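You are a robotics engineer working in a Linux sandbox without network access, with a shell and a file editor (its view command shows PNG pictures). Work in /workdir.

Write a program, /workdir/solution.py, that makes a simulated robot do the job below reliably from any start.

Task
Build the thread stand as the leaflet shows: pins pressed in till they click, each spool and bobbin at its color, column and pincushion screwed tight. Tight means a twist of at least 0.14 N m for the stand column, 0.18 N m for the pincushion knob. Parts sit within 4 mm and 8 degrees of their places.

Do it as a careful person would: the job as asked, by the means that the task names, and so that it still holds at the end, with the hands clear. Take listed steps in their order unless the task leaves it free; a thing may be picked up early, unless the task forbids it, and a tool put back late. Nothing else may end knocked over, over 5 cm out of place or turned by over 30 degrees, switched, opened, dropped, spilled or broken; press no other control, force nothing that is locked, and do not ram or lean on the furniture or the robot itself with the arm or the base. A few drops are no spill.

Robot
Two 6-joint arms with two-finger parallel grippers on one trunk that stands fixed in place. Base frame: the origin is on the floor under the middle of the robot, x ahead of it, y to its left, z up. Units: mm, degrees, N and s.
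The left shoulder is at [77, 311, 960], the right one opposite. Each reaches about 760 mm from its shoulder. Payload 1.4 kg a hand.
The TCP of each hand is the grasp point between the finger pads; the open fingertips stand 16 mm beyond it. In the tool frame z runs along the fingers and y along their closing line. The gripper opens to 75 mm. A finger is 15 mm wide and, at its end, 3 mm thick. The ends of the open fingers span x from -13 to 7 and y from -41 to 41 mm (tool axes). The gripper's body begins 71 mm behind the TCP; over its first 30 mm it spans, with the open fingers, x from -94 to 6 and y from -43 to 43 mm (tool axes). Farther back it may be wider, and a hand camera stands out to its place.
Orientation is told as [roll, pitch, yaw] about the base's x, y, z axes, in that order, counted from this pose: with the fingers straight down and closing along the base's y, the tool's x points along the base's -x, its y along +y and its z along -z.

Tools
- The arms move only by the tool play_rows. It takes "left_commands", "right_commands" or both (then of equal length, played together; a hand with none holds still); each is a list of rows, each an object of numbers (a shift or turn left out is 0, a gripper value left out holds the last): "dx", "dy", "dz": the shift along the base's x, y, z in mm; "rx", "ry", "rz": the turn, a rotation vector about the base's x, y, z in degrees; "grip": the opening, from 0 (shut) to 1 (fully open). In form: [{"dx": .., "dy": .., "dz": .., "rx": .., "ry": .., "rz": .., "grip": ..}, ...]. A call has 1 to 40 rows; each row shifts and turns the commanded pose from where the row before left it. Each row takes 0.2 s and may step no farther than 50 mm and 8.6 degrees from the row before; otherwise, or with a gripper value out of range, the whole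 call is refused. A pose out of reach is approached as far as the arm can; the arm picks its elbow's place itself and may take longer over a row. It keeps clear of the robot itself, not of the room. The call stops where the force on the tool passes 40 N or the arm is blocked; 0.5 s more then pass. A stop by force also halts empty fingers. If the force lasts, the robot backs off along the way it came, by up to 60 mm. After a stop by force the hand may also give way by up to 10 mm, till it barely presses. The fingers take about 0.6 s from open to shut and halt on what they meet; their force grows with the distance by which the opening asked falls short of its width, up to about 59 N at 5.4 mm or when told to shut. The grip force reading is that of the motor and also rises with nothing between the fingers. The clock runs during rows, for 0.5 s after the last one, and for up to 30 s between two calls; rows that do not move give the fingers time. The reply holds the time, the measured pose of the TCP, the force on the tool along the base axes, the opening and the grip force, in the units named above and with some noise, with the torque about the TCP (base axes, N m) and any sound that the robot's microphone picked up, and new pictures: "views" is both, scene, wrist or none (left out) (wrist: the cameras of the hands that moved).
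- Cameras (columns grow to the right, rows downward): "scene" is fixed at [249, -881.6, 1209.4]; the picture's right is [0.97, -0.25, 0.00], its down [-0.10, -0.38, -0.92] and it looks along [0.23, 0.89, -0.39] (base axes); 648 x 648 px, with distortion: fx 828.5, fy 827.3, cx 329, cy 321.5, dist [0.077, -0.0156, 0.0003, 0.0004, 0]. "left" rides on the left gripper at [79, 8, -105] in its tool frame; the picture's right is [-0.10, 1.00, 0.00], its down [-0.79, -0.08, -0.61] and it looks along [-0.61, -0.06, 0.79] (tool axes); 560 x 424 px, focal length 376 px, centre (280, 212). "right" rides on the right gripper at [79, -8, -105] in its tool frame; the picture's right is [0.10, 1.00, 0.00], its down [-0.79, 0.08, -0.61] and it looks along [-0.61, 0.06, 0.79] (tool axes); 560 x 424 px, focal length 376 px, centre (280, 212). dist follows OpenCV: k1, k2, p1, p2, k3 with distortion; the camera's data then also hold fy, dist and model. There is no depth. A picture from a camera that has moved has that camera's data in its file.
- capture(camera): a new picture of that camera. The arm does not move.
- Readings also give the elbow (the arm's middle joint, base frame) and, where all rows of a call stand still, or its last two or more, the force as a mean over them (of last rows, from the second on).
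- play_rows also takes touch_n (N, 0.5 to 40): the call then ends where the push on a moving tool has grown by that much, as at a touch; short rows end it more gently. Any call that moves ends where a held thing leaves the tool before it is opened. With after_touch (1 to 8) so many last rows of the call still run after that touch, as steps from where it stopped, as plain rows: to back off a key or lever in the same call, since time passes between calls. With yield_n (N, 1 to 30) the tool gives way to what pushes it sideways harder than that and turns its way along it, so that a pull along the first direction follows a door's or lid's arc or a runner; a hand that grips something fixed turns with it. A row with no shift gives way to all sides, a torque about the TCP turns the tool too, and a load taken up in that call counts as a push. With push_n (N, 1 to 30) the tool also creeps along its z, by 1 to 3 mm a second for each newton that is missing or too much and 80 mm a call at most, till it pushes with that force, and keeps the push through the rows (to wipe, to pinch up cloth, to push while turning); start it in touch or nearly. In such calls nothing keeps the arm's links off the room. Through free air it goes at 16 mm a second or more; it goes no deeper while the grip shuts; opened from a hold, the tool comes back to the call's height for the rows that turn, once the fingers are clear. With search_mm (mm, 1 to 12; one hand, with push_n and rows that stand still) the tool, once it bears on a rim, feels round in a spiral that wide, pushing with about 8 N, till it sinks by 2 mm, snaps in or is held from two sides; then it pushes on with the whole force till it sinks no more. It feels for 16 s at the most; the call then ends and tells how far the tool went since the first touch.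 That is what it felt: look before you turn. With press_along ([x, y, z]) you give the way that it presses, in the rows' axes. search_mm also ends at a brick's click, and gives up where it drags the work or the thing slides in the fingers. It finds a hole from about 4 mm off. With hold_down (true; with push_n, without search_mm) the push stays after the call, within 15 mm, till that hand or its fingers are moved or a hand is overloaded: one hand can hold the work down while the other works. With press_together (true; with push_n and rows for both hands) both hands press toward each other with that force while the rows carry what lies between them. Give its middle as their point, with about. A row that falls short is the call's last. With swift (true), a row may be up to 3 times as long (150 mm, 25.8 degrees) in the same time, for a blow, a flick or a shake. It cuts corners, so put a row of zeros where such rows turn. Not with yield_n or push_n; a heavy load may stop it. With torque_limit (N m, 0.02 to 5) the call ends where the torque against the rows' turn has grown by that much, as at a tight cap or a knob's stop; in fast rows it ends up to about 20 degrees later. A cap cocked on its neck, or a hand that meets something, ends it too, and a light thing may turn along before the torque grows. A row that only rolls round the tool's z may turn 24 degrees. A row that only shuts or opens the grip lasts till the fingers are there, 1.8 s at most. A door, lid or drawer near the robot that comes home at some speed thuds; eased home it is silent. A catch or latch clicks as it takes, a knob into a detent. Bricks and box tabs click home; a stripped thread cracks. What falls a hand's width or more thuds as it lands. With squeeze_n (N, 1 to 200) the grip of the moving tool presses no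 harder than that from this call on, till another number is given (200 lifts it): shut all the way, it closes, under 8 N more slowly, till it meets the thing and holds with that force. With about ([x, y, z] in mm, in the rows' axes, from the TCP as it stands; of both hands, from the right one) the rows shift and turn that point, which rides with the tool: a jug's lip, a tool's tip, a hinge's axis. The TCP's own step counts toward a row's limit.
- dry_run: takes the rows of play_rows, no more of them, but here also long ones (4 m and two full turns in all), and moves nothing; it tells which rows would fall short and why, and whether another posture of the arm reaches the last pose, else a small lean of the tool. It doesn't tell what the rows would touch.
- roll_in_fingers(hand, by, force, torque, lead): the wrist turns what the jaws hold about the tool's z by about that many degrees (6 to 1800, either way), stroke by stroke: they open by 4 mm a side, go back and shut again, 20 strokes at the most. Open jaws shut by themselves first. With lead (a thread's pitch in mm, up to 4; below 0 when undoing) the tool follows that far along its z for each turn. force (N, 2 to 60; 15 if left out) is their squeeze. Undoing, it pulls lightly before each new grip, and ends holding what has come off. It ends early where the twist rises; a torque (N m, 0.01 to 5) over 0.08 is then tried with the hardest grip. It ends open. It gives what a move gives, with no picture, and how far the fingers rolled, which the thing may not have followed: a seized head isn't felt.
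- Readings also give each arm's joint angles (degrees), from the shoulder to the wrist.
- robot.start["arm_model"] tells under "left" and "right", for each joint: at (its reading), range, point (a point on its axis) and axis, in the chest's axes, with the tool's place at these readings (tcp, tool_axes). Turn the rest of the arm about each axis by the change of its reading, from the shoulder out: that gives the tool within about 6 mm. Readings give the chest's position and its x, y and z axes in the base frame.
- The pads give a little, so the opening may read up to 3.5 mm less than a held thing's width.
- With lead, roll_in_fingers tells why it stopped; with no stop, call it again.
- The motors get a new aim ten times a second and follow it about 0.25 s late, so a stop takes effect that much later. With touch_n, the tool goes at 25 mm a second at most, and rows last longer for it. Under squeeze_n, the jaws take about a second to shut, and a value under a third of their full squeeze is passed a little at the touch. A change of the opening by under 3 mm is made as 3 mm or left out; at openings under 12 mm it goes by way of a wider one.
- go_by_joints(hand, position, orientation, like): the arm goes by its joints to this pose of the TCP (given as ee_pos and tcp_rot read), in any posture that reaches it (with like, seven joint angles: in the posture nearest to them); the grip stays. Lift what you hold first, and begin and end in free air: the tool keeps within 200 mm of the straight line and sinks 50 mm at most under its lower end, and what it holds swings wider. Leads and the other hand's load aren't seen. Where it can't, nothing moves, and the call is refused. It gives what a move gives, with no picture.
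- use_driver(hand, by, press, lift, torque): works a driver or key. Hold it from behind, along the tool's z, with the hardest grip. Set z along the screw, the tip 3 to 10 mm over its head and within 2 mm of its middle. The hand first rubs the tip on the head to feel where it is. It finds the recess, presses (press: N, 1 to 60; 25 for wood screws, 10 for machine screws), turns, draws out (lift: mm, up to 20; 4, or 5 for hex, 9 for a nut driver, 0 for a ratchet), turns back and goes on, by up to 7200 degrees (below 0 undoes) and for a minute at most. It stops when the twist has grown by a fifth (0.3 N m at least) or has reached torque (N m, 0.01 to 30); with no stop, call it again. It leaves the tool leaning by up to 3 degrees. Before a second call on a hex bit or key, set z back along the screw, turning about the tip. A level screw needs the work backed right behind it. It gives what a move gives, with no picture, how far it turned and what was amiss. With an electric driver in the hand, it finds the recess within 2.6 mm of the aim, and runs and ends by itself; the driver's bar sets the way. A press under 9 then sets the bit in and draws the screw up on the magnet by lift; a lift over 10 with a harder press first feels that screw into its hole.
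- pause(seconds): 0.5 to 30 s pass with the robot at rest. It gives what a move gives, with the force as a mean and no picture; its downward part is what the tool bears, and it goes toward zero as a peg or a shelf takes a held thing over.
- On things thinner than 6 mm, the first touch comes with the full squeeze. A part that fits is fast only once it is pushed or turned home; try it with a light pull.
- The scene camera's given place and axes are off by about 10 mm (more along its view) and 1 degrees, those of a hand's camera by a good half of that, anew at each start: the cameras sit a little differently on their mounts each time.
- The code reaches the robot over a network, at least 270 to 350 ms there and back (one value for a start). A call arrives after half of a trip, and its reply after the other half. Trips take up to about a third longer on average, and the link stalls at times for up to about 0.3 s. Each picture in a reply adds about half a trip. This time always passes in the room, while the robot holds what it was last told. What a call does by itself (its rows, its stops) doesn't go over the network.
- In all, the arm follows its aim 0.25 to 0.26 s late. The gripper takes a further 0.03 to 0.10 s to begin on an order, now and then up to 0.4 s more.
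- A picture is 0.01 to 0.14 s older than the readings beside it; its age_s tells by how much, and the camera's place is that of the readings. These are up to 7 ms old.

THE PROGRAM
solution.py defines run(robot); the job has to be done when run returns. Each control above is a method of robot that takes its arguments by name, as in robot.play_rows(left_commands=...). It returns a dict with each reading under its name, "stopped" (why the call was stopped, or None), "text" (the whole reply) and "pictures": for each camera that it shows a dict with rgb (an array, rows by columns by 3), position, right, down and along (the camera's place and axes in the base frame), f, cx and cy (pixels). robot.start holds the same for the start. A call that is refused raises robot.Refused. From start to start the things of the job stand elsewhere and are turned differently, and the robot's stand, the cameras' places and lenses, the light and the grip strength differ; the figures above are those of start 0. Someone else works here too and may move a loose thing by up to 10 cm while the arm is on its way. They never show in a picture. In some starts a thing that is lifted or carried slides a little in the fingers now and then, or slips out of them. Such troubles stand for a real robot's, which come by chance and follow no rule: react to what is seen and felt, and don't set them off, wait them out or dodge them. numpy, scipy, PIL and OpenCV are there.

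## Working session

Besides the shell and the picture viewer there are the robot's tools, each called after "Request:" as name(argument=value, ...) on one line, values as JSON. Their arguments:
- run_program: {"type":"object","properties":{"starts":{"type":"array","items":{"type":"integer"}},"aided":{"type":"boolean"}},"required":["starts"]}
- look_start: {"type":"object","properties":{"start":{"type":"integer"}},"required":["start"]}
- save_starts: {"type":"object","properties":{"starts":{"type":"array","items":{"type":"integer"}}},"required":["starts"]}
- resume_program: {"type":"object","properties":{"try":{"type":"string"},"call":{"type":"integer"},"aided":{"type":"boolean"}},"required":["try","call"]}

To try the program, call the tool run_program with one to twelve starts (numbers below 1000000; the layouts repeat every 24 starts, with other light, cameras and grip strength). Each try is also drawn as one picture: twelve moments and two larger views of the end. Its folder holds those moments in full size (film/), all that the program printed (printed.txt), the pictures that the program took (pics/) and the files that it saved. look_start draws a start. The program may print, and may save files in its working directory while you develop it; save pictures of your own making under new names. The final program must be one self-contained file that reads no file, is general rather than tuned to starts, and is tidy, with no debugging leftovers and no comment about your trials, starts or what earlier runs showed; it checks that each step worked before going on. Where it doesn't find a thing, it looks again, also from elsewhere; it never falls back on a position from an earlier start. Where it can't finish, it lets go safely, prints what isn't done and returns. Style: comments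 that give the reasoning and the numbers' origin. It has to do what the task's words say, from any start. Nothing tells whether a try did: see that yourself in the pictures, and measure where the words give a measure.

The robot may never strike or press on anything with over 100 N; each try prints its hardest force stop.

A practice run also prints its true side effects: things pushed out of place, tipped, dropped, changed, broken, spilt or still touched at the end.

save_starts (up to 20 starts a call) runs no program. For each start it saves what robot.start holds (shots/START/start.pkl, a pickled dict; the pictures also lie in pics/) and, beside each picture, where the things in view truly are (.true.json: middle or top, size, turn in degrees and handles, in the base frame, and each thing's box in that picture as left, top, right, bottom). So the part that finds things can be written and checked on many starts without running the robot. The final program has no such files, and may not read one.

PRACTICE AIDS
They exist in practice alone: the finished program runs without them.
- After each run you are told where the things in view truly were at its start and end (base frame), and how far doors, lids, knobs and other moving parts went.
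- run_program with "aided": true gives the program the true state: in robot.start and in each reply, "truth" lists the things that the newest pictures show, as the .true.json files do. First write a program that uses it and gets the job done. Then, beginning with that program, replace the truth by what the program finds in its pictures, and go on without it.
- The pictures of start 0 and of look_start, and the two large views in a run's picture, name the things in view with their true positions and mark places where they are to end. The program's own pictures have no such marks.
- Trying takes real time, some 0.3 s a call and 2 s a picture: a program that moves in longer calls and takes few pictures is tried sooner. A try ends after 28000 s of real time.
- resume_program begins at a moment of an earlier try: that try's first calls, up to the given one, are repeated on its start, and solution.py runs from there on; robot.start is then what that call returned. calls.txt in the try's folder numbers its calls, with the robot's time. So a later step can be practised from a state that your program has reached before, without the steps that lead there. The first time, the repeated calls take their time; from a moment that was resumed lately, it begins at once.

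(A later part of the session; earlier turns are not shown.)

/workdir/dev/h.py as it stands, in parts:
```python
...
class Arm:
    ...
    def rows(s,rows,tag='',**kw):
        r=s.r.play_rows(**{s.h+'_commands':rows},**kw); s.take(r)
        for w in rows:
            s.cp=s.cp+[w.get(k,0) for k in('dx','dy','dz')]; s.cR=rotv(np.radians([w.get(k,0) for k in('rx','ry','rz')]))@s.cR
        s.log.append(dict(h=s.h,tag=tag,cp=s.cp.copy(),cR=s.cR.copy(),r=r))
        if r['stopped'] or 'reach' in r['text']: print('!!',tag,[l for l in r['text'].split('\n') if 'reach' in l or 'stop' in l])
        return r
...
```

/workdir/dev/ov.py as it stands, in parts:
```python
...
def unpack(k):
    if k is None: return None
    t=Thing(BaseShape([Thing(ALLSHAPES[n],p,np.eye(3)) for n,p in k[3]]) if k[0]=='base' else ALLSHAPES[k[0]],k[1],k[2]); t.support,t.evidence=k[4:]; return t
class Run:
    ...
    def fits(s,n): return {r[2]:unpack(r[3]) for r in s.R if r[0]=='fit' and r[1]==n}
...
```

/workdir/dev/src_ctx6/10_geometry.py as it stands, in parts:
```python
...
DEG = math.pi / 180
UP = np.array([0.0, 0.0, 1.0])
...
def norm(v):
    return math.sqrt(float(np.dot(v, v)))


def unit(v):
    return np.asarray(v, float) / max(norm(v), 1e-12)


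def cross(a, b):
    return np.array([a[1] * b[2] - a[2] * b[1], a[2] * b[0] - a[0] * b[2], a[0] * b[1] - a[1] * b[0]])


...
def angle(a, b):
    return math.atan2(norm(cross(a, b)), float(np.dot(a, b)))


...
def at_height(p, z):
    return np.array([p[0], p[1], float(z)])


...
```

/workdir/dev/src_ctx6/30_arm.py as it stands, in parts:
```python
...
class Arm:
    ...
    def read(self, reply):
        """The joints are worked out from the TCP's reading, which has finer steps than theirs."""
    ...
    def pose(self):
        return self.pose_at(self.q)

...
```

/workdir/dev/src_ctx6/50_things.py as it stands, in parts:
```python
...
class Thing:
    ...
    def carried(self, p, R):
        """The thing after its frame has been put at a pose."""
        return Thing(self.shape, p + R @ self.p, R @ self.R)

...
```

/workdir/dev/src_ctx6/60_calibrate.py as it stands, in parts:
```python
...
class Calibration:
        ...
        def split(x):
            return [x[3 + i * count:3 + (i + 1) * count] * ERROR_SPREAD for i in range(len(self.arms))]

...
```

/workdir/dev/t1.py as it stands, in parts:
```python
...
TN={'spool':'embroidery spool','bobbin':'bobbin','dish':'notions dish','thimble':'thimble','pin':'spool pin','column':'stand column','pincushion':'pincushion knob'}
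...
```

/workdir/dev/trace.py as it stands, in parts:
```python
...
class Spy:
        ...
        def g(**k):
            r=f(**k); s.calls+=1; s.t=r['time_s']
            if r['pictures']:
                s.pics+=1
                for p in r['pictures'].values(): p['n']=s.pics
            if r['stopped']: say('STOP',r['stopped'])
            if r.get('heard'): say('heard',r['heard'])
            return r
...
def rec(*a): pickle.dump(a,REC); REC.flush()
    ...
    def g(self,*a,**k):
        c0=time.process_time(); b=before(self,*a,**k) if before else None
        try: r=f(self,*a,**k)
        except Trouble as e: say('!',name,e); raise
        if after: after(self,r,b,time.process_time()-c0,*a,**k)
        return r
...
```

```bash
cd /workdir && awk '{n=substr($3,2)+0} n>=252 && n<=302' runs/033_start36/out.txt | cut -c1-140 | grep -v "settle\|refit" | head -120; cd dev; python ov.py 033_start36 '[257,258,259,260,262,263,264,265,266,270,271,272,275,280,286,288,291,292,294,296,297,298,299,301]' 8 230 35
```

```text
1764 c847 p252   held d [ 0.   0.  -0.3] turn [-0.5 -0.9  0.4] s0.53 e47  w 19.6
1764 c847 p252   base [420.4 122.9 761.2] d [-0.8 -0.1 -0.3] yaw+0.3 s0.55 e251
1764 c847 p252   depth 10.0 bel 825.3 true 824.0 t3
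1773 c851 p252   sink 9.6: [ 0.4  0.2 -7.1] in 4 F [-2.6  1.2  5.4]
1774 c852 p253   held d [-0.1 -0.1 -0.2] turn [-0.3 -0.6  0.2] s0.47 e41  w 19.6
1774 c852 p253   base [420.  123.3 761. ] d [-0.4  0.4 -0.5] yaw-0.1 s0.55 e238
1774 c852 p253   lowered True 17.1 bel 818.1 true 817.0 t3
1774 c852 p253 inserted purple bobbin
1781 c855 p254   base [420.  122.5 761.6] d [ 0.1 -0.7  0.1] yaw-0.1 s0.59 e294
1781 c855 p254 height purple bobbin 0.3
1781 c855 p254 checked purple bobbin 0.3 looks 0
1781 c855 p254 ===== thimble
1795 c858 p256 inspect thimble [ 491.5 -173.2  768.8] -> thimble [ 491.7 -171.8  768.2] t1 s0.83 e97 cpu1
1795 c858 p256 route right lean30 d12 az5 c0.0 -> right lean30 d12 az19 c0.4 [365.4 140.1 782.5] t0 SEAT cpu1
1808 c864 p258   close 15.4 33.7
1810 c865 p259   held d [-2.2 -0.1 -2.8] turn [-0.2 -7.4  0.1] s0.51 e18 SLID w 15.4
1815 c866 p260   base [418.5 123.8 762.3] d [-1.5  1.3  0.8] yaw+0.4 s0.65 e340
1815 c866 p260   held d [-0.4 -0.   0.5] turn [-0.5  0.4  0.2] s0.62 e20  w 15.4
1815 c866 p260   base [418.5 123.8 762.2] d [0.  0.  0.7] yaw+0.0 s0.65 e340
1815 c866 p260 ! insert the right arm cannot go straight there
1815 c866 p260 ! advance the right arm cannot go straight there
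1815 c866 p260 ===== thimble
1819 c867 p261   base [419.2 122.7 762.2] d [ 0.6 -1.2  0.7] yaw-0.5 s0.56 e201
1819 c867 p261   held d [-0.1 -0.   0.1] turn [-0.9  0.1  0.4] s0.52 e18  w 15.4
1819 c867 p261   base [419.1 122.7 762.2] d [-0.  -0.   0.7] yaw+0.0 s0.55 e200
1828 c872 p261   sink 17.1: [-1.4 -1.7 -9.7] in 4 F [-2.2 -3.7  6.9]
1828 c873 p262   held d [ 0.4 -1.4  0.2] turn [ 0.6 18.5 -0.3] s0.66 e26 SLID w 15.4
1828 c873 p262   base [418.  122.9 761.6] d [-1.2  0.3  0.1] yaw+0.2 s0.55 e161
1828 c873 p262   depth -1.2 bel 787.2 true 784.0 t9
1828 c873 p262   held d [ 0.7 -0.3 -1.1] turn [ 1.1 -0.4 -0.9] s0.64 e26 SLID w 15.4
1828 c873 p262   base [418.  122.9 761.6] d [-0.  -0.   0.1] yaw+0.0 s0.56 e162
1828 c873 p262   bears thimble -1.2
1840 c878 p263   held d [ 0.2  0.6 -0.7] turn [-0.5  1.4  0.5] s0.52 e21  w 15.4
1840 c878 p263   base [419.4 122.6 762. ] d [ 1.4 -0.4  0.5] yaw-0.2 s0.57 e184
1849 c885 p264   held d [ 0.1  0.6 -0.5] turn [-0.6  1.4  0.5] s0.58 e24  w 15.4
1849 c885 p264   base [419.2 122.9 762.3] d [-0.2  0.3  0.8] yaw-0.1 s0.56 e179
1855 c889 p264   sink 14.4: [-1.9 -1.4 -6.1] in 4 F [-2.8 -3.4  7.1]
1856 c890 p265   held d [-0.3  1.5 -1. ] turn [ 2.5  5.4 -1.9] s0.50 e18  w 15.4
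1856 c890 p265   base [418.5 123.1 761.9] d [-0.7  0.3  0.4] yaw+0.2 s0.59 e172
1856 c890 p265   depth -1.8 bel 788.1 true 785.0 t10
1874 c903 p266   held d [ 0.1  0.7 -0.5] turn [-1.   0.7  0.9] s0.58 e24  w 15.4
1874 c903 p266   base [420.6 122.  762.3] d [ 2.1 -1.1  0.8] yaw-0.1 s0.57 e162
1886 c912 p267   held d [ 0.2  0.6 -0.6] turn [-1.8  2.3  1.6] s0.54 e22  w 15.4
1886 c912 p267   base [418.9 122.8 762.3] d [-1.7  0.8  0.8] yaw+0.2 s0.57 e186
1889 c915 p268   held d [ 0.3  0.4 -0.7] turn [-0.9  1.6  0.8] s0.55 e22  w 15.4
1889 c915 p268   base [418.9 123.  762.1] d [-0.   0.2  0.6] yaw+0.1 s0.56 e176
1896 c919 p268   sink 13.7: [-1.4  0.2 -5.9] in 4 F [-3.1 -3.4  6.2]
1897 c920 p269   held d [ 0.2  0.5 -0.9] turn [-2.4  2.   2.2] s0.58 e23  w 15.4
1897 c920 p269   base [418.1 123.4 761.7] d [-0.8  0.4  0.2] yaw+0.0 s0.60 e164
1897 c920 p269   depth -0.7 bel 786.8 true 785.0 t6
1907 c926 p269   sink 16.6: [ 0.3  2.5 -8.9] in 5 F [-2.9 -3.6  7.1]
1908 c927 p270   held d [ 0.2 -0.1 -0.5] turn [-4.  -1.3  3.4] s0.55 e24  w 15.4
1908 c927 p270   base [418.6 123.9 762.3] d [0.6 0.5 0.8] yaw-0.0 s0.59 e146
1908 c927 p270   depth 0.6 bel 786.1 true 785.0 t0
1915 c932 p271   held d [ 0.1 -0.1 -0.4] turn [ 0.8 10.4 -0.2] s0.65 e19 SLID w 15.4
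1915 c932 p271   base [419.4 123.  762.8] d [ 0.8 -0.9  1.3] yaw-0.1 s0.54 e177
1934 c944 p272   held d [ 0.8 -1.5  0.3] turn [-2.9  2.2  3.8] s0.56 e24  w 15.4
1934 c944 p272   base [418.4 122.8 761.5] d [-1.  -0.3 -0. ] yaw+0.3 s0.55 e155
1948 c955 p273   held d [ 0.4 -3.3 -0.2] turn [ 1.1  2.4 -1.2] s0.60 e27  w 15.4
1948 c955 p273   base [418.8 123.3 762.5] d [0.3 0.6 1. ] yaw+0.7 s0.55 e151
1965 c967 p274   held d [ 0.7 -3.8  1.5] turn [ 1.2  1.4 -1.4] s0.72 e33  w 15.4
1965 c967 p274   base [418.2 123.6 761.8] d [-0.5  0.2  0.3] yaw+0.0 s0.54 e142
1975 c973 p274   sink 15.8: [ -2.5   0.9 -10.8] in 6 F [-2.3 -3.5  8.8]
1976 c974 p275   held d [ 0.9 -3.8  1. ] turn [ 0.1 -0.5 -0.2] s0.52 e24  w 15.4
1976 c974 p275   base [418.2 122.6 761.2] d [ 0.  -1.  -0.3] yaw+0.1 s0.48 e105
1976 c974 p275   depth 1.8 bel 784.0 true 785.0 t10
1986 c980 p276   held d [ 0.9 -3.7  0.9] turn [-0.1 -0.8  0. ] s0.72 e32  w 15.7
1986 c980 p276   base [419.5 122.8 761.7] d [1.3 0.2 0.2] yaw-0.2 s0.53 e149
1989 c982 p277   held d [ 0.3 -3.4  1.6] turn [ 0.2  2.3 -0.1] s0.52 e24  w 15.4
1989 c982 p277   base [419.1 122.4 761.7] d [-0.4 -0.3  0.2] yaw-0.2 s0.54 e149
1998 c987 p277   sink 15.1: [-2.6 -0.1 -9.5] in 5 F [-2.9 -4.9  6.1]
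1999 c988 p278   held d [ 0.1 -3.5  1.3] turn [ 1.  -2.  -1.4] s0.52 e24  w 15.4
1999 c988 p278   base [417.9 123.3 761.4] d [-1.2  0.9 -0.1] yaw+0.1 s0.54 e130
1999 c988 p278   depth 1.6 bel 784.4 true 785.0 t6
2006 c992 p279   held d [ 0.5 -4.1  1.1] turn [ 0.7 -0.2 -0.9] s0.57 e26  w 15.7
2006 c992 p279   base [420.4 123.2 762.3] d [ 2.5 -0.2  0.8] yaw+0.1 s0.52 e136
2020 c1003 p280   held d [ 0.2 -4.1  1. ] turn [ 1.8 -0.  -2.3] s0.65 e36  w 15.4
2020 c1003 p280   base [419.5 122.2 761.8] d [-0.9 -1.   0.3] yaw-0.3 s0.51 e127
2027 c1008 p281   held d [ 0.8 -4.9  0.6] turn [ 1.1 -0.7 -1.5] s0.65 e31  w 15.4
2027 c1008 p281   base [420.5 123.3 762.7] d [1.  1.2 1.2] yaw+0.3 s0.52 e137
2036 c1014 p282   held d [ 0.8 -4.5  0.5] turn [ 1.3 -1.5 -1.8] s0.79 e43  w 15.4
2036 c1014 p282   base [419.8 122.5 762. ] d [-0.7 -0.8  0.5] yaw-0.1 s0.52 e135
2046 c1020 p282   sink 17.2: [ -1.5   0.7 -11.9] in 6 F [-4.  -4.3  6.6]
2047 c1021 p283   held d [ 0.9 -4.1  0.7] turn [ 1.  -0.4 -1.2] s0.53 e25  w 15.4
2047 c1021 p283   base [418.2 122.6 762. ] d [-1.6  0.1  0.5] yaw-1.0 s0.44 e88
2047 c1021 p283   depth 2.2 bel 784.1 true 785.0 t6
2056 c1027 p284   held d [ 0.6 -3.7  0.9] turn [-0.3 -0.6  0.3] s0.63 e29  w 15.7
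2056 c1027 p284   base [418.6 123.4 762.3] d [0.4 0.8 0.8] yaw+0.8 s0.53 e127
2064 c1033 p285   held d [ 0.5 -4.   0.9] turn [ 0.1 -1.  -0.2] s0.74 e40  w 15.7
2064 c1033 p285   base [419.  123.9 762.9] d [0.5 0.5 1.4] yaw+0.4 s0.53 e132
2070 c1036 p285   sink 13.9: [ 0.   0.3 -1.8] in 3 F [-2.7 -2.2  6.5]
2071 c1037 p286   held d [ 0.6 -4.   0.6] turn [ 1.2 -1.1 -1.5] s0.74 e35  w 15.4
2071 c1037 p286   base [419.5 123.6 762. ] d [ 0.5 -0.2  0.5] yaw+0.1 s0.52 e132
2071 c1037 p286   depth -5.7 bel 792.2 true 792.0 t5
2088 c1050 p287   held d [ 0.5 -4.1  0.9] turn [-0.  -1.4 -0.1] s0.71 e33  w 15.4
2088 c1050 p287   base [418.7 123.3 761.4] d [-0.8 -0.3 -0.1] yaw-0.1 s0.52 e136
2098 c1055 p287   sink 12.7: [  0.3   5.8 -10. ] in 5 F [-2.8  0.1  5.6]
2099 c1056 p288   held d [ 0.4 -3.   1.2] turn [-0.3 -0.9  0.4] s0.57 e26  w 15.4
2099 c1056 p288 ! sight_base the base is not where it was
2099 c1056 p288 ! sink_and_aim the base is not where it was
2099 c1056 p288 ! insert the base is not where it was
2099 c1056 p288 ! advance the base is not where it was
2105 c1058 p290   base [420.1 124.7 763.2] d [1.4 1.4 1.7] yaw-0.8 s0.57 e352
2105 c1058 p290 ===== thimble
2108 c1059 p291   base [419.4 123.3 762.9] d [-0.6 -1.3  1.4] yaw+0.1 s0.56 e267
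2108 c1059 p291   held d [ 0.3 -0.3 -0.8] turn [-0.4  3.2  0.7] s0.56 e19 SLID w 15.4
2108 c1059 p291   base [419.4 123.3 762.9] d [0.  0.  1.4] yaw+0.0 s0.58 e266
2123 c1068 p291   sink 15.8: [  0.6   2.  -11. ] in 6 F [-2.5 -3.7  7.7]
2124 c1069 p292   held d [-0.4 -0.4  0.1] turn [ 0.7  2.1 -0.9] s0.52 e19  w 15.7
2124 c1069 p292   base [418.8 123.8 761.7] d [-0.7  0.5  0.2] yaw+0.3 s0.55 e198
2124 c1069 p292   depth 0.7 bel 785.2 true 785.0 t3
2124 c1069 p292   held d [ 0.2 -1.1  0.4] turn [-0.8  1.6  1.3] s0.53 e35  w 15.7
2124 c1069 p292   base [418.8 123.8 761.7] d [0.  0.  0.2] yaw+0.0 s0.54 e189
2124 c1069 p292   bears thimble 0.7
2132 c1073 p293   held d [ 0.2 -1.8  0.5] turn [-2.8  2.   4.4] s0.48 e33  w 15.7
2132 c1073 p293   base [419.4 122.9 762.2] d [ 0.6 -0.9  0.7] yaw-0.3 s0.56 e196
2140 c1079 p294   held d [ 0.  -1.9  0.4] turn [-2.1  2.1  3.4] s0.33 e16  w 15.7
2140 c1079 p294   base [419.  123.4 762. ] d [-0.4  0.5  0.5] yaw+0.0 s0.56 e197
2142 c1081 p295   held d [ 0.  -1.6  0.3] turn [-2.   1.7  3.2] s0.41 e19  w 15.7
2142 c1081 p295   base [419.2 123.4 762.1] d [ 0.2 -0.   0.6] yaw+0.1 s0.55 e187
```

View /workdir/dev/m.png

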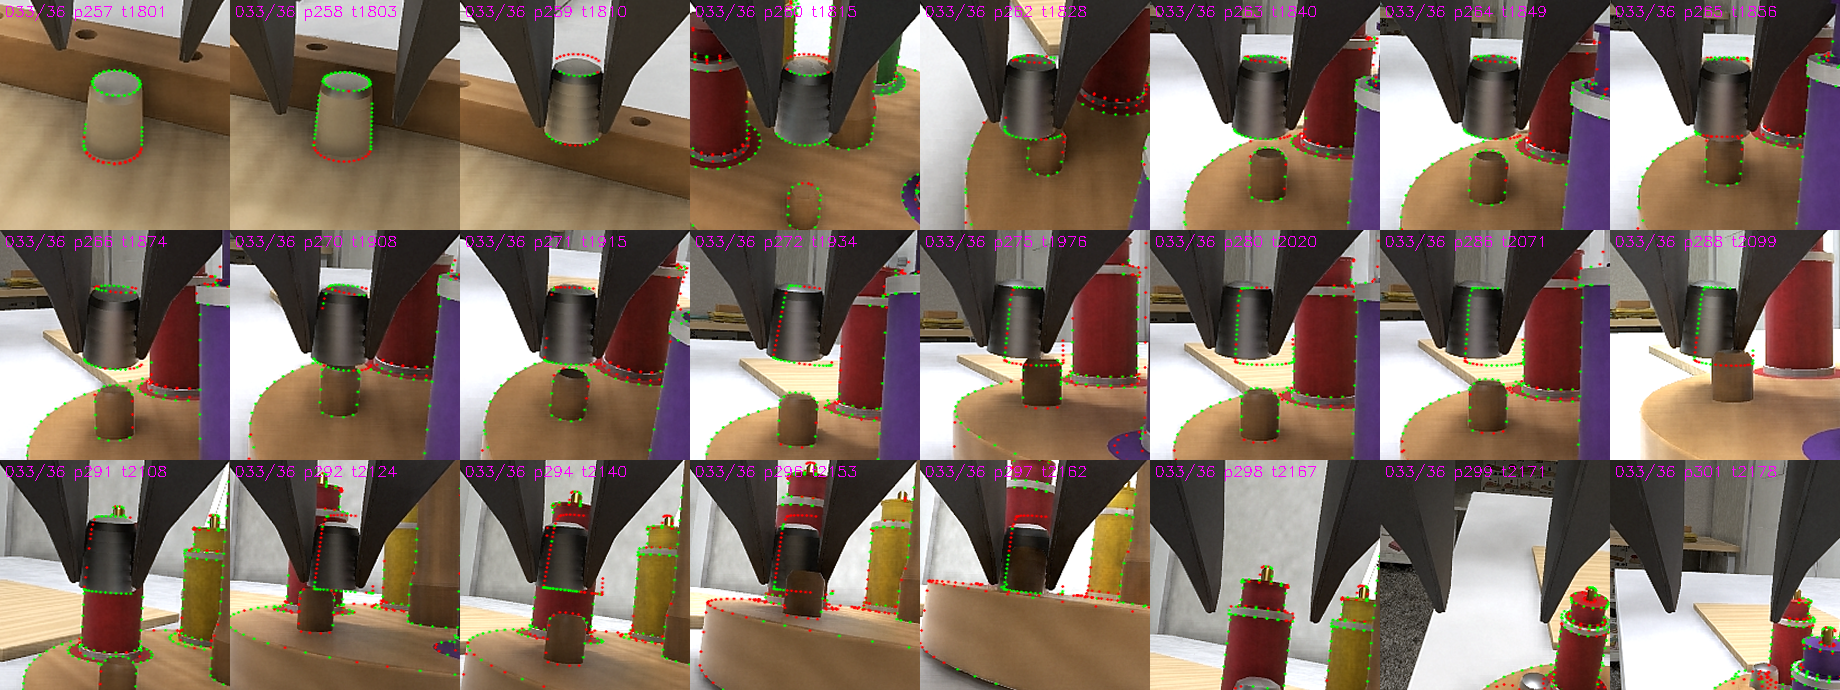

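```bash
cd /workdir/dev && cat > t3.py <<'E'
"""in-hand truth for a shape: true centre in the tool frame relative to the pick-time belief"""
from ov import *
from t1 import TN
np.set_printoptions(precision=1,suppress=True,linewidth=200)
name=sys.argv[1]
for d in sorted(glob.glob('/workdir/runs/'+sys.argv[2])):
    d=d.split('/')[-1]
    if not glob.glob(f'/workdir/runs/{d}/rec.pkl'): continue
    r=Run(d); last=-9; k=0
    for n in sorted(r.V):
        v=r.V[n]
        if not v['held'] or name not in v['held'][0] or not v['truth']: continue
        F=r.fits(n)
        if 'held' not in F: continue
        if n>last+1: g0=unpack(v['held']); print(d,n,'new'); k=0
        last=n; k+=1
        if k>int(sys.argv[3]) or 'base' not in F: continue
        h,b=F['held'],F['base']; T=v['truth']; tb=[x for x in T if 'base' in x['name']]; L=[x for x in T if x['name']==TN[name] and norm(x['centre']-h.p)<30]
        if not tb or not L: continue
        t=min(L,key=lambda x:norm(x['centre']-h.p)); a=r.arms[v['side']]; a.motors,a.command=v['motors'],v['command']; p,R=a.pose(); f=unit(at_height(-R[:,0],0)); M=np.array([f,cross(UP,f),UP])
        true=b.p+np.array(t['centre'])-[*tb[0]['centre'][:2],761.5]; g=g0.carried(p,R)
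        print('  ',n,'prior err',M@(g.p-true),'tilt',M[:2]@g.axis/DEG,'| fit err',M@(h.p-true),'tilt',M[:2]@h.axis/DEG,'s%.2f'%h.support,'| true tilt',t['tilt'],t['foot_top_z'],'lean %.0f'%(math.asin(R[2,0])/-DEG))
E
python t3.py thimble '03[0123]_*' 6
```

```text
032_start1 125 new
   126 prior err [ 0.5 -0.6 -1.8] tilt [ 0.5 -0.1] | fit err [ 1.9 -0.2 -1.9] tilt [-0.9 -0.6] s0.68 | true tilt 1 [818.0, 840.0] lean 17
   127 prior err [ 0.4 -0.1 -2. ] tilt [1.6 0.4] | fit err [ 1.6  0.  -1.8] tilt [0.1 0.5] s0.59 | true tilt 2 [794.0, 817.0] lean 16
   128 prior err [-0.2 -0.3 -1.8] tilt [ 0.5 -0.5] | fit err [ 1.1 -0.  -1.7] tilt [-1.  -1.5] s0.67 | true tilt 1 [789.0, 811.0] lean 17
   129 prior err [-0.2 -0.4 -1.4] tilt [ 0.2 -0.1] | fit err [-0.2  0.3 -0.8] tilt [ 0.4 -2.1] s0.52 | true tilt 1 [791.0, 813.0] lean 17
   130 prior err [ 0.3  0.2 -1.4] tilt [-1.1  0.8] | fit err [ 1.1  0.2 -0.8] tilt [-6.2 -1.3] s0.78 | true tilt 4 [789.0, 812.0] lean 19
032_start1 133 new
032_start1 139 new
   140 prior err [ 1.8 -0.2 -1.4] tilt [-0.6  0.3] | fit err [ 2.7  0.1 -2.4] tilt [-0.9 -1. ] s0.73 | true tilt 1 [818.0, 840.0] lean 19
   141 prior err [ 0.3 -0.4 -1.1] tilt [0.6 1.3] | fit err [ 0.4 -0.3 -1.2] tilt [-0.7  2.2] s0.57 | true tilt 3 [794.0, 817.0] lean 17
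   142 prior err [ 1.   0.2 -0.4] tilt [ 0.3 -0.9] | fit err [ 1.7  0.3 -1.2] tilt [-0.3 -0.4] s0.57 | true tilt 2 [791.0, 814.0] lean 18
   143 prior err [ 1.4  0.  -1.3] tilt [ 0.1 -0.6] | fit err [ 2.1  0.1 -2. ] tilt [-0.7 -0.1] s0.54 | true tilt 2 [790.0, 813.0] lean 18
   144 prior err [ 1.   0.4 -0.9] tilt [-0.7 -1.5] | fit err [ 1.   0.9 -1.2] tilt [-0.8 -3.3] s0.52 | true tilt 1 [790.0, 812.0] lean 19
032_start14 170 new
032_start14 177 new
   178 prior err [ 3.   0.2 -1.7] tilt [-0.4 -0.3] | fit err [3.  0.5 0.1] tilt [-0.9 -0.5] s0.82 | true tilt 1 [815.0, 837.0] lean 54
   179 prior err [ 2.6 -0.2 -2.1] tilt [ 0.3 -0.8] | fit err [ 2.8 -0.  -0.4] tilt [ 0.7 -0.9] s0.80 | true tilt 1 [798.0, 821.0] lean 54
   180 prior err [ 2.4 -0.6 -1.3] tilt [-0.3  0. ] | fit err [ 2.5 -0.4  0.4] tilt [ 0.  -0.1] s0.84 | true tilt 1 [788.0, 810.0] lean 54
   181 prior err [ 2.1 -0.2 -1.1] tilt [-0.6 -0.3] | fit err [2.2 0.  0.6] tilt [-0.3 -0.3] s0.77 | true tilt 1 [789.0, 811.0] lean 55
   182 prior err [ 2.4  0.3 -1.9] tilt [-0.6 -0.3] | fit err [ 2.8  0.6 -0.2] tilt [-0.5 -0.4] s0.81 | true tilt 1 [790.0, 812.0] lean 55
032_start21 166 new
   167 prior err [ 1.   0.3 -1.3] tilt [0.8 0.3] | fit err [ 2.   0.3 -2.3] tilt [ 0.4 -0.1] s0.68 | true tilt 2 [809.0, 832.0] lean 23
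   168 prior err [ 1.   0.5 -1.1] tilt [0.6 0.6] | fit err [ 2.2  0.5 -2. ] tilt [-0.5  0.4] s0.67 | true tilt 2 [794.0, 817.0] lean 23
   169 prior err [ 1.2  0.2 -1.8] tilt [0.7 0.2] | fit err [ 2.5  0.2 -2.9] tilt [-0.1  0. ] s0.70 | true tilt 2 [791.0, 814.0] lean 23
   170 prior err [ 0.8 -0.3 -1.6] tilt [0.6 0.2] | fit err [ 2.  -0.3 -2.5] tilt [-0.2  0.1] s0.71 | true tilt 2 [791.0, 814.0] lean 23
   171 prior err [ 2.   0.7 -1.7] tilt [2.  0.6] | fit err [ 2.8  1.2 -3.1] tilt [-1.2  2.9] s0.67 | true tilt 10 [782.0, 807.0] lean 22
032_start8 158 new
   159 prior err [-0.4  1.1 -3.4] tilt [0.5 0.4] | fit err [ 0.9  1.1 -2.9] tilt [ 0.5 -0.7] s0.75 | true tilt 3 [812.0, 835.0] lean 11
   160 prior err [-2.   0.4 -1.8] tilt [-0.3  1.1] | fit err [-0.9  0.4 -1.1] tilt [-0.3 -0.1] s0.72 | true tilt 2 [796.0, 818.0] lean 11
   161 prior err [-1.6  1.3 -2.2] tilt [-0.5  1.6] | fit err [-0.5  1.2 -1.4] tilt [-0.4  0.9] s0.75 | true tilt 2 [788.0, 811.0] lean 12
   162 prior err [-1.3  0.5 -1.2] tilt [-0.8  1.1] | fit err [-0.2  0.5 -0.4] tilt [-0.8  0.2] s0.72 | true tilt 2 [792.0, 815.0] lean 12
   163 prior err [-1.3  0.8 -1.3] tilt [-0.9  1.2] | fit err [-0.4  0.9 -0.5] tilt [-0.5  0.5] s0.66 | true tilt 2 [790.0, 813.0] lean 12
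033_start26 263 new
   264 prior err [-1.5 -0.3 -1. ] tilt [1.  1.1] | fit err [-0.3 -0.2 -1.6] tilt [0.6 0.2] s0.81 | true tilt 3 [811.0, 834.0] lean 5
   265 prior err [-1.3 -0.2 -0.9] tilt [ 0.2 -1.9] | fit err [-0.5 -0.1 -1. ] tilt [-0.4 -2.6] s0.77 | true tilt 3 [785.0, 808.0] lean 6
   266 prior err [-1.2  0.1 -1.2] tilt [0.3 0. ] | fit err [-0.9  0.3 -0.6] tilt [-0.6 -0.7] s0.74 | true tilt 2 [791.0, 813.0] lean 6
033_start26 270 new
   270 prior err [-1.7  0.3 -0.9] tilt [0.2 0.7] | fit err [-1.7  0.  -0.6] tilt [-0.4  1.6] s0.74 | true tilt 3 [815.0, 838.0] lean 5
   271 prior err [-1.6  0.6 -0.3] tilt [ 0.3 -2.8] | fit err [-0.9  0.4 -1.2] tilt [-0.1 -1.5] s0.76 | true tilt 3 [785.0, 808.0] lean 5
   272 prior err [-1.7  0.4  0.1] tilt [ 0.5 -1.9] | fit err [-1.   0.3 -0.8] tilt [-0.  -0.8] s0.74 | true tilt 3 [791.0, 814.0] lean 5
   273 prior err [-1.1  0.8 -0.6] tilt [ 0.5 -1.8] | fit err [-0.7  0.8 -1.2] tilt [ 0.1 -1.3] s0.66 | true tilt 3 [791.0, 814.0] lean 5
   274 prior err [-1.   0.9 -0.4] tilt [ 0.1 -3.1] | fit err [-0.3  0.8 -1.4] tilt [-0.5 -2. ] s0.73 | true tilt 3 [778.0, 802.0] lean 5
   275 prior err [-1.   0.9  0.2] tilt [ 0.1 -3.6] | fit err [-0.3  0.7 -0.8] tilt [-0.6 -2.6] s0.75 | true tilt 3 [772.0, 795.0] lean 5
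033_start36 259 new
   260 prior err [-4.  -0.3 -1.7] tilt [7.5 0.1] | fit err [-2.5 -0.4  1.4] tilt [ 0.6 -0.8] s0.62 | true tilt 8 [810.0, 835.0] lean 23
   261 prior err [-3.9 -0.7 -2.1] tilt [7.2 1. ] | fit err [-2.8 -0.8  1.3] tilt [-0.1 -0.2] s0.52 | true tilt 8 [805.0, 829.0] lean 23
   262 prior err [-3.5  0.2 -1.7] tilt [8.  0.9] | fit err [-2.2 -1.5  1. ] tilt [18.4  2.6] s0.64 | true tilt 9 [784.0, 808.0] lean 22
   263 prior err [-2.8 -0.3 -3. ] tilt [-10.5  -2.7] | fit err [-3.  -1.6  0.3] tilt [ 1.4 -1.3] s0.52 | true tilt 10 [790.0, 815.0] lean 41
   264 prior err [-2.9 -0.2 -2.5] tilt [-11.3  -1.6] | fit err [-3.  -1.4  0.7] tilt [ 0.7 -0.3] s0.58 | true tilt 11 [791.0, 816.0] lean 42
033_start36 291 new
   291 prior err [-1.6 -6.  -2.1] tilt [ 0.2 -0. ] | fit err [-3.1 -3.4 -0.6] tilt [ 4.2 -0.1] s0.56 | true tilt 5 [807.0, 830.0] lean 50
   292 prior err [-1.2 -4.6 -1.6] tilt [-4.6 -0.8] | fit err [-15.8  -4.9   0.3] tilt [ 3.2 -1. ] s0.53 | true tilt 3 [785.0, 808.0] lean 55
   293 prior err [-1.1 -4.4 -2.2] tilt [-7.5 -0.2] | fit err [-15.6  -5.3  -1.1] tilt [ 0.7 -4.1] s0.48 | true tilt 6 [792.0, 816.0] lean 58
   294 prior err [-1.4 -4.8 -1.6] tilt [-7.5  2.7] | fit err [-16.   -4.7  -0.4] tilt [ 0.6 -0.6] s0.33 | true tilt 6 [792.0, 816.0] lean 58
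   295 prior err [-1.4 -5.  -1.5] tilt [-7.6  2.4] | fit err [-16.1  -4.8  -0.3] tilt [ 0.2 -0.6] s0.41 | true tilt 6 [792.0, 816.0] lean 58
   296 prior err [-1.9 -4.5 -1.5] tilt [-6.8  2.8] | fit err [-16.7  -3.4   0.3] tilt [-0.6  1.6] s0.32 | true tilt 5 [778.0, 802.0] lean 57
033_start39 297 new
   298 prior err [ 3.1 -0.1 -2.6] tilt [1.1 1.9] | fit err [ 3.4 -0.1 -2.1] tilt [-0.5  0.5] s0.70 | true tilt 3 [810.0, 833.0] lean 23
   299 prior err [ 3.   0.3 -2.6] tilt [3.1 2.9] | fit err [ 0.5  0.3 -0.7] tilt [1.5 1.4] s0.54 | true tilt 4 [785.0, 808.0] lean 21
   300 prior err [ 2.9  0.6 -3.1] tilt [1.9 2.5] | fit err [-0.5  0.7 -0.2] tilt [-2.3  0.2] s0.58 | true tilt 3 [791.0, 814.0] lean 22
   301 prior err [ 3.  -0.  -3.1] tilt [1.7 2.1] | fit err [ 0.3  0.1 -0.9] tilt [-1.   0.2] s0.54 | true tilt 3 [791.0, 814.0] lean 22
   302 prior err [ 2.5  0.3 -2.5] tilt [2.3 2.6] | fit err [-0.7  0.4  0.3] tilt [-1.4  1.2] s0.53 | true tilt 4 [785.0, 808.0] lean 22
033_start39 343 new
   344 prior err [ 0.7  0.4 -0.9] tilt [2.7 0.3] | fit err [ 1.9  0.4 -0.5] tilt [ 2.5 -4.5] s0.68 | true tilt 4 [809.0, 832.0] lean 33
   345 prior err [ 0.6 -0.  -1.5] tilt [2.  5.9] | fit err [-2.7  0.1  0.3] tilt [ 5.  -5.4] s0.52 | true tilt 7 [784.0, 808.0] lean 34
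   346 prior err [ 0.5 -0.3 -0.7] tilt [-1.4 12. ] | fit err [-2.3  0.2  0.9] tilt [2.1 4.3] s0.45 | true tilt 12 [789.0, 816.0] lean 38
   347 prior err [ 1.  -0.3 -1.7] tilt [-2.1 10.9] | fit err [-1.7  0.9 -0.1] tilt [1.7 4.9] s0.52 | true tilt 11 [789.0, 816.0] lean 39
   348 prior err [ 0.7 -0.2 -0.9] tilt [-2.6  9. ] | fit err [-3.3  1.   0.1] tilt [-5.5  6.5] s0.57 | true tilt 9 [789.0, 815.0] lean 39
```

```bash
cd /workdir/dev && cat > t4.py <<'E'
"""all carries: true pose vs pick-time belief, at the first picture with base+truth, and the largest change later"""
from ov import *
from t1 import TN
np.set_printoptions(precision=1,suppress=True,linewidth=200)
S={}
for d in sorted(glob.glob('/workdir/runs/'+sys.argv[1])):
    d=d.split('/')[-1]
    if not glob.glob(f'/workdir/runs/{d}/rec.pkl'): continue
    r=Run(d); L0=open(f'/workdir/runs/{d}/out.txt').read().split('\n')
    closes={int(l.split()[2][1:])+1 for l in L0 if ' close ' in l}; slid={int(l.split()[2][1:]) for l in L0 if 'SLID' in l}
    g0=None; rows=[]
    def flush():
        if rows:
            e=np.array([x[1] for x in rows]); name=g0.shape.name.split()[-1]; S.setdefault(name,[]).append(np.r_[e[0],rows[0][4]])
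            sl=[n for n in slid if n0<=n<=rows[-1][0]]
            if sl or norm(e[0])>4 or max(abs(x[2]-x[3]) for x in rows)>4: print(d,n0,g0.shape.name,'SLID',sl,' '.join('|%d %s t%.0f/%d'%x[:4] for x in rows[:5]))
    for n in sorted(r.V):
        v=r.V[n]
        if not v['held'] or not v['truth']: continue
        if n in closes: flush(); g0=unpack(v['held']); rows=[]; n0=n
        F=r.fits(n)
        if g0 is None or 'held' not in F or 'base' not in F: continue
        h,b=F['held'],F['base']; T=v['truth']; tb=[x for x in T if 'base' in x['name']]; L=[x for x in T if x['name']==TN[g0.shape.name.split()[-1]] and norm(x['centre']-h.p)<25]
        if not tb or not L: continue
        t=min(L,key=lambda x:norm(x['centre']-h.p)); a=r.arms[v['side']]; a.motors,a.command=v['motors'],v['command']; p,R=a.pose(); f=unit(at_height(-R[:,0],0)); M=np.array([f,cross(UP,f),UP])
        true=b.p+np.array(t['centre'])-[*tb[0]['centre'][:2],761.5]; g=g0.carried(p,R)
        rows.append((n,M@(g.p-true),angle(g.axis,UP)/DEG,min(t['tilt'],180-t['tilt']),M@(h.p-true)))
    flush()
for k,v in S.items(): v=np.array(v); print(k,len(v),'prior',np.median(v[:,:3],0),v[:,:3].std(0),'fit',np.median(v[:,3:],0),v[:,3:].std(0))
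E
python t4.py '03[0123]_*'
```

```text
Traceback (most recent call last):
  File "/workdir/dev/t4.py", line 10, in <module>
    closes={int(l.split()[2][1:])+1 for l in L0 if ' close ' in l}; slid={int(l.split()[2][1:]) for l in L0 if 'SLID' in l}
            ~~~^^^^^^^^^^^^^^^^^^
ValueError: invalid literal for int() with base 10: 'ingers'
```

```bash
cd /workdir/dev && sed -i "s/if ' close ' in l}/if '   close ' in l}/" t4.py && python t4.py '03[0123]_*'
```

```text
031_start4 71 pin SLID [71] |72 [-1.6 -1.5 -2.4] t1/0 |73 [-1.2 -1.6 -2. ] t1/1 |74 [-2.6 -1.5 -1.2] t2/2 |75 [-1.5 -1.6 -2. ] t1/1 |76 [-1.7 -1.4 -1. ] t2/1
031_start4 156 pin SLID [156] |157 [-0.1 -1.1 -2.2] t0/0 |158 [-0.8 -1.1 -0.8] t1/0 |159 [-1.2 -1.  -1. ] t0/0 |160 [-0.9 -1.5 -1.4] t1/1 |161 [-0.8 -0.6 -0.8] t1/1
031_start4 174 red spool SLID [175] |175 [0.6 1.7 1.7] t1/1 |176 [-0.1  1.   1.9] t0/0 |177 [0.6 1.6 1.5] t0/0 |178 [0.7 1.2 1.1] t1/1 |179 [0.1 1.7 1.3] t1/1
032_start1 112 red bobbin SLID [] |113 [-2.4 -0.1  3.8] t1/0 |114 [-2.5 -0.6  4. ] t0/1 |115 [-2.8 -0.1  4.1] t0/1 |116 [-2.6 -0.9  3.5] t1/1 |117 [-2.6 -0.3  3.7] t0/1
032_start14 97 pin SLID [] |98 [ 8.5  0.5 -3. ] t0/1 |99 [ 8.3  0.1 -4.1] t1/1 |100 [ 8.   0.7 -3.2] t0/0 |101 [ 8.1  0.3 -3. ] t0/1 |102 [ 8.4  0.6 -3.3] t1/1
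032_start21 166 thimble SLID [] |167 [ 1.   0.3 -1.3] t1/2 |168 [ 1.   0.5 -1.1] t1/2 |169 [ 1.2  0.2 -1.8] t1/2 |170 [ 0.8 -0.3 -1.6] t1/2 |171 [ 2.   0.7 -1.7] t2/10
033_start26 62 pin SLID [] |63 [ 3.8  0.3 -1.6] t2/2 |64 [ 6.4  0.5 -1.8] t2/5 |65 [ 6.8  0.4 -2.4] t4/4 |66 [ 6.5  0.4 -1.1] t8/1 |67 [ 6.6  0.5 -1.8] t7/1
033_start26 171 blue spool SLID [171] |172 [-0.9  0.8 13.6] t1/0 |173 [-1.1 -0.2 12.9] t1/0 |174 [-0.6  0.2 13.5] t3/2 |175 [-0.6 -0.8 12.5] t1/0
033_start26 281 dish SLID [284, 285] |282 [ 3.  -0.2  2.1] t2/1 |283 [3.3 0.1 2.5] t3/2 |284 [ 3.7  0.4 -1.8] t2/5 |285 [ 2.6 -0.5  2.9] t2/1 |286 [ 2.5 -0.8  2.7] t3/2
033_start28 65 pin SLID [] |66 [ 0.8  0.  -2.5] t0/0 |67 [ 0.2 -0.  -4.3] t4/4 |68 [ 0.3  0.2 -4.5] t1/1 |69 [-0.  -0.5 -6.6] t1/1 |70 [ 0.3  0.3 -6.6] t1/1
033_start28 200 red spool SLID [200] |201 [-2.6  0.4 -1.7] t1/1 |202 [-2.7 -0.  -1.1] t0/1 |203 [-2.8  0.4 -2. ] t1/1 |204 [-2.6  0.  -1.3] t1/0
033_start28 221 green spool SLID [221] |222 [-1.8 -0.8 -4.1] t1/0 |223 [-0.5 -1.3 -5.5] t0/0 |224 [-1.1 -0.9 -4.3] t0/0 |225 [-1. -1. -5.] t2/2 |226 [-1.  -0.7 -5.1] t1/1
033_start36 66 pin SLID [] |67 [ 4.   0.2 -2.4] t1/0 |68 [ 4.2  0.1 -2.5] t2/3 |69 [ 5.4  0.  -2.4] t0/1 |70 [ 4.4 -0.4 -2.5] t0/1 |71 [ 4.9 -0.5 -2. ] t1/2
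033_start36 259 thimble SLID [291, 259, 262, 271] |260 [-4.  -0.3 -1.7] t8/8 |261 [-3.9 -0.7 -2.1] t7/8 |262 [-3.5  0.2 -1.7] t8/9 |263 [-2.8 -0.3 -3. ] t11/10 |264 [-2.9 -0.2 -2.5] t12/11
033_start39 86 pin SLID [] |87 [ 3.6 -0.7 -2.3] t0/0 |88 [ 4.1  0.3 -1.8] t1/0 |89 [ 4.1  0.3 -2. ] t0/1 |90 [ 4.5  0.7 -2.6] t1/1
033_start39 159 green spool SLID [159] |160 [-1.8 -0.1 -2.1] t1/0 |161 [-1.5  0.1 -1.9] t0/0 |162 [-2.  -0.1 -2.1] t0/1 |163 [-2.4 -0.5 -2.4] t1/1 |164 [-1.3  0.3 -3. ] t1/1
033_start39 198 red bobbin SLID [] |199 [-4.   1.1 -0.4] t0/0 |200 [-3.   0.6 -0.9] t1/1 |201 [-4.2  0.8 -1.1] t1/2 |202 [-3.7  0.3 -1. ] t2/2 |203 [-4.1  0.8 -1.2] t2/2
033_start39 269 blue bobbin SLID [] |270 [ 1.  -0.6  3.9] t1/4 |271 [ 0.6 -0.9  4.1] t2/1 |272 [0.1 0.  4.7] t2/1 |273 [0.6 0.2 4.6] t1/3 |274 [ 1.1 -0.2  4.6] t0/3
033_start39 297 thimble SLID [305] |298 [ 3.1 -0.1 -2.6] t2/3 |299 [ 3.   0.3 -2.6] t4/4 |300 [ 2.9  0.6 -3.1] t3/3 |301 [ 3.  -0.  -3.1] t3/3 |302 [ 2.5  0.3 -2.5] t4/4
033_start39 343 thimble SLID [349] |344 [ 0.7  0.4 -0.9] t3/4 |345 [ 0.6 -0.  -1.5] t6/7 |346 [ 0.5 -0.3 -0.7] t12/12 |347 [ 1.  -0.3 -1.7] t11/11 |348 [ 0.7 -0.2 -0.9] t9/9
033_start39 357 dish SLID [357] |358 [ 0.4 -0.5  5.9] t3/2 |359 [ 0.5 -0.7  6.1] t4/0 |360 [ 0.2 -0.3  4.4] t2/1 |361 [ 0.7 -1.   2.5] t2/2
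033_start57 76 pin SLID [] |77 [ 3.5 -0.9 -2.4] t1/1 |78 [ 3.7 -0.8 -3.1] t2/2 |79 [ 3.4 -0.6 -1.8] t1/1 |80 [ 2.9 -0.4 -2.5] t1/1 |81 [ 3.6 -0.7 -2.3] t0/0
pin 41 prior [ 1.4 -0.1 -1.6] [1.8 0.6 1.1] fit [ 1.3 -0.1 -1.4] [1.6 0.7 1.2]
spool 40 prior [-1.   0.3  0.2] [1.  0.8 2.4] fit [-0.7  0.4  0.8] [0.8 0.7 0.6]
bobbin 31 prior [-1.5  0.1  0.9] [1.4 0.7 1.3] fit [-1.2  0.1  1.3] [1.2 0.7 1. ]
dish 11 prior [ 1.6 -0.3  2.1] [0.8 0.7 1.3] fit [ 0.3 -0.2  0.4] [0.5 0.6 0.7]
thimble 9 prior [ 0.7 -0.1 -1.7] [2.1 0.5 0.7] fit [ 1.9  0.1 -1.9] [1.7 0.4 1.3]
```

```bash
cd /workdir/dev && python - <<'E'
from ov import *
import collections
C=collections.defaultdict(collections.Counter)
for d in ('033_start26','033_start36','033_start39','033_start57'):
    r=Run(d)
    for n in range(1,35):
        for t in r.V[n]['truth'] if n in r.V else []: C[t['name']][(t['centre'][2],tuple(t.get('foot_top_z',())),t['tilt'] if t['tilt']>3 else 0)]+=1
for k,c in C.items(): print(k,c.most_common(4))
print(r.V[30]['truth'][0])
E
grep -h "refit [34]" ../runs/033_start57/out.txt | head -40 | cut -c1-70 | paste - - | head -12; grep -h "inspect pin" ../runs/033*/out.txt | cut -c1-110 | head -30
```

```text
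thread stand base [((767.0, (750.0, 785.0), 0), 133)]
embroidery spool [((780.0, (758.0, 803.0), 0), 565), ((764.0, (744.0, 783.0), 90), 34), ((763.0, (747.0, 779.0), 90), 33), ((772.0, (750.0, 795.0), 0), 33)]
bobbin [((764.0, (758.0, 770.0), 0), 438), ((756.0, (750.0, 762.0), 0), 66), ((760.0, (748.0, 772.0), 90), 66), ((760.0, (749.0, 772.0), 33), 33)]
notions dish [((765.0, (758.0, 773.0), 0), 100), ((764.0, (748.0, 781.0), 11), 33)]
thimble [((769.0, (758.0, 780.0), 0), 89), ((758.0, (746.0, 771.0), 94), 33)]
spool pin [((799.0, (762.0, 837.0), 0), 435)]
stand column [((812.0, (758.0, 867.0), 0), 9)]
{'name': 'thread stand base', 'centre': [588.0, -52.0, 767.0], 'size': [164.0, 164.0, 35.0], 'yaw': -93.0, 'tilt': 0, 'foot_top_z': [750.0, 785.0]}
 264 c59 p38   refit 3 d [-0.2  0.5 -0. ] s0.78 e266	 266 c60 p39   refit 4 d [-1.1 -0.5 -0.5] s0.78 e359
 536 c174 p61   refit 3 d [-0.8  1.4 -0.2] s0.67 e161	 538 c175 p62   refit 4 d [ 0.7 -0.  -0.3] s0.69 e221
 614 c220 p74   refit 3 d [ 0.9 -0.6 -0.6] s0.68 e167	 616 c221 p75   refit 4 d [ 0.4 -0.1 -0.3] s0.70 e227
 692 c266 p86   refit 3 d [-0.1  0.8 -0.1] s0.70 e167	 694 c267 p87   refit 4 d [ 0.6 -0.7 -0.5] s0.72 e228
 753 c300 p97   refit 3 d [-0.1  1.  -0.3] s0.67 e163	 756 c301 p98   refit 4 d [ 0.2 -0.9 -0.6] s0.69 e224
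 874 c378 p111   refit 3 d [0.6 1.  0.3] s0.67 e158	 876 c379 p112   refit 4 d [ 0.2 -0.6 -0.8] s0.69 e221
 962 c427 p122   refit 3 d [-0.3  0.7  0. ] s0.71 e530	 965 c428 p123   refit 4 d [-0.3 -0.6 -0.1] s0.71 e749
1015 c450 p132   refit 3 d [-0.2  0.8  0.1] s0.66 e483	1017 c451 p133   refit 4 d [-0.7 -0.5 -0.5] s0.64 e659
1144 c505 p153   refit 3 d [-0.6  0.2  0.2] s0.74 e547	1146 c506 p154   refit 4 d [-0.6  0.7 -0.3] s0.75 e781
1216 c543 p163   refit 3 d [-0.5  0.5 -0.2] s0.72 e522	1219 c544 p164   refit 4 d [-0.3 -1.6 -0.2] s0.70 e727
1279 c570 p173   refit 3 d [-0.7 -0.8 -1.1] s0.73 e275	1281 c571 p174   refit 4 d [-0.1 -0.4 -0.3] s0.71 e369
1351 c603 p183   refit 3 d [-1.2  2.4  1. ] s0.74 e277	1353 c604 p184   refit 4 d [-1.  -1.8 -0. ] s0.73 e386
 513 c179 p59 inspect pin [477.2 -78.5 797.8] -> pin [477.9 -76.9 799.3] t0 s0.71 e112 cpu0
 622 c236 p72 inspect pin [ 478.1 -113.9  799. ] -> pin [ 476.9 -114.9  799.2] t0 s0.72 e115 cpu1
 725 c300 p85 inspect pin [ 477.2 -152.3  799.3] -> pin [ 476.9 -151.4  798.5] t0 s0.68 e104 cpu0
 808 c348 p97 inspect pin [ 477.6 -188.9  799.2] -> pin [ 476.  -189.5  799.5] t0 s0.67 e100 cpu0
 879 c387 p108 inspect pin [ 476.3 -226.9  799.9] -> pin [ 476.7 -226.5  799.3] t0 s0.69 e104 cpu0
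2088 c990 p291 inspect pincushion [ 320.5 -216.5  783.2] -> pincushion [ 320.9 -216.1  782.8] t0 s0.70 e173 cp
 573 c203 p62 inspect pin [ 480.3 -219.4  798.6] -> pin [ 481.3 -221.   798.6] t0 s0.74 e118 cpu1
1139 c568 p122 inspect pin [ 320.5 -102.4  787.5] -> pin [320.9 -72.2 751.3] t90 s0.51 e67 cpu0
1149 c571 p124 inspect pin [320.9 -72.2 751.3] -> pin [320.4 -49.  752.3] t90 s0.78 e116 cpu1
1206 c591 p131 inspect pin [ 324.1 -101.3  751.4] -> pin [ 321.7 -102.8  752.2] t90 s0.73 e109 cpu1
1364 c675 p144 inspect pin [ 474.4 -258.1  799.9] -> pin [ 478.1 -259.   799.7] t0 s0.71 e107 cpu1
1451 c723 p156 inspect pin [ 479.  -294.7  798.3] -> pin [ 474.5 -296.3  799. ] t1 s0.76 e114 cpu1
1520 c760 p167 inspect pin [ 476.6 -331.8  798.6] -> pin [ 472.5 -333.2  799.6] t0 s0.71 e108 cpu1
1592 c800 p178 inspect pin [ 474.6 -369.3  798.5] -> pin [ 469.8 -370.8  799.6] t1 s0.71 e108 cpu1
 541 c204 p63 inspect pin [533.3 -83.9 799.6] -> pin [535.8 -83.9 799.8] t0 s0.85 e108 cpu0
 660 c272 p76 inspect pin [ 529.7 -120.8  799.9] -> pin [ 528.7 -119.5  799.4] t0 s0.79 e126 cpu1
 772 c346 p90 inspect pin [ 523.1 -156.5  799.7] -> pin [ 521.8 -155.8  800. ] t0 s0.74 e113 cpu0
 850 c393 p101 inspect pin [ 516.3 -192.7  800.3] -> pin [ 516.2 -191.9  799.7] t1 s0.73 e115 cpu0
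 928 c441 p112 inspect pin [ 511.4 -228.9  800.7] -> pin [ 510.9 -229.7  800.6] t1 s0.72 e111 cpu0
2268 c1141 p316 inspect pincushion [491.7 -51.4 782.4] -> pincushion [491.1 -52.1 783.4] t0 s0.75 e212 cpu1
 717 c262 p72 inspect pin [ 577.4 -223.4  800.1] -> pin [ 578.3 -223.7  799.3] t0 s0.69 e111 cpu0
 793 c304 p83 inspect pin [ 579.4 -261.8  798.9] -> pin [ 578.7 -260.   799.3] t0 s0.66 e103 cpu0
 868 c345 p94 inspect pin [ 579.5 -297.4  799.3] -> pin [ 578.5 -298.1  799.4] t0 s0.62 e92 cpu0
 956 c395 p105 inspect pin [ 579.1 -335.5  799.2] -> pin [ 579.3 -334.4  799.9] t0 s0.66 e105 cpu0
1010 c422 p115 inspect pin [ 580.  -371.6  800. ] -> pin [ 579.7 -371.5  799.5] t0 s0.62 e102 cpu0
2760 c1272 p364 inspect pincushion [ 431.1 -301.9  782.8] -> pincushion [ 431.3 -301.   783.2] t0 s0.67 e148 c
 527 c172 p60 inspect pin [ 523.  -234.6  798.6] -> pin [ 522.8 -235.2  799.3] t0 s0.67 e106 cpu1
 608 c218 p73 inspect pin [ 522.6 -273.   799.2] -> pin [ 523.1 -270.7  799. ] t0 s0.64 e106 cpu1
 686 c264 p85 inspect pin [ 522.8 -308.3  798.6] -> pin [ 522.6 -309.   799.3] t0 s0.69 e108 cpu0
 747 c298 p96 inspect pin [ 522.7 -346.8  798.5] -> pin [ 523.1 -346.8  799.6] t0 s0.61 e100 cpu0
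```

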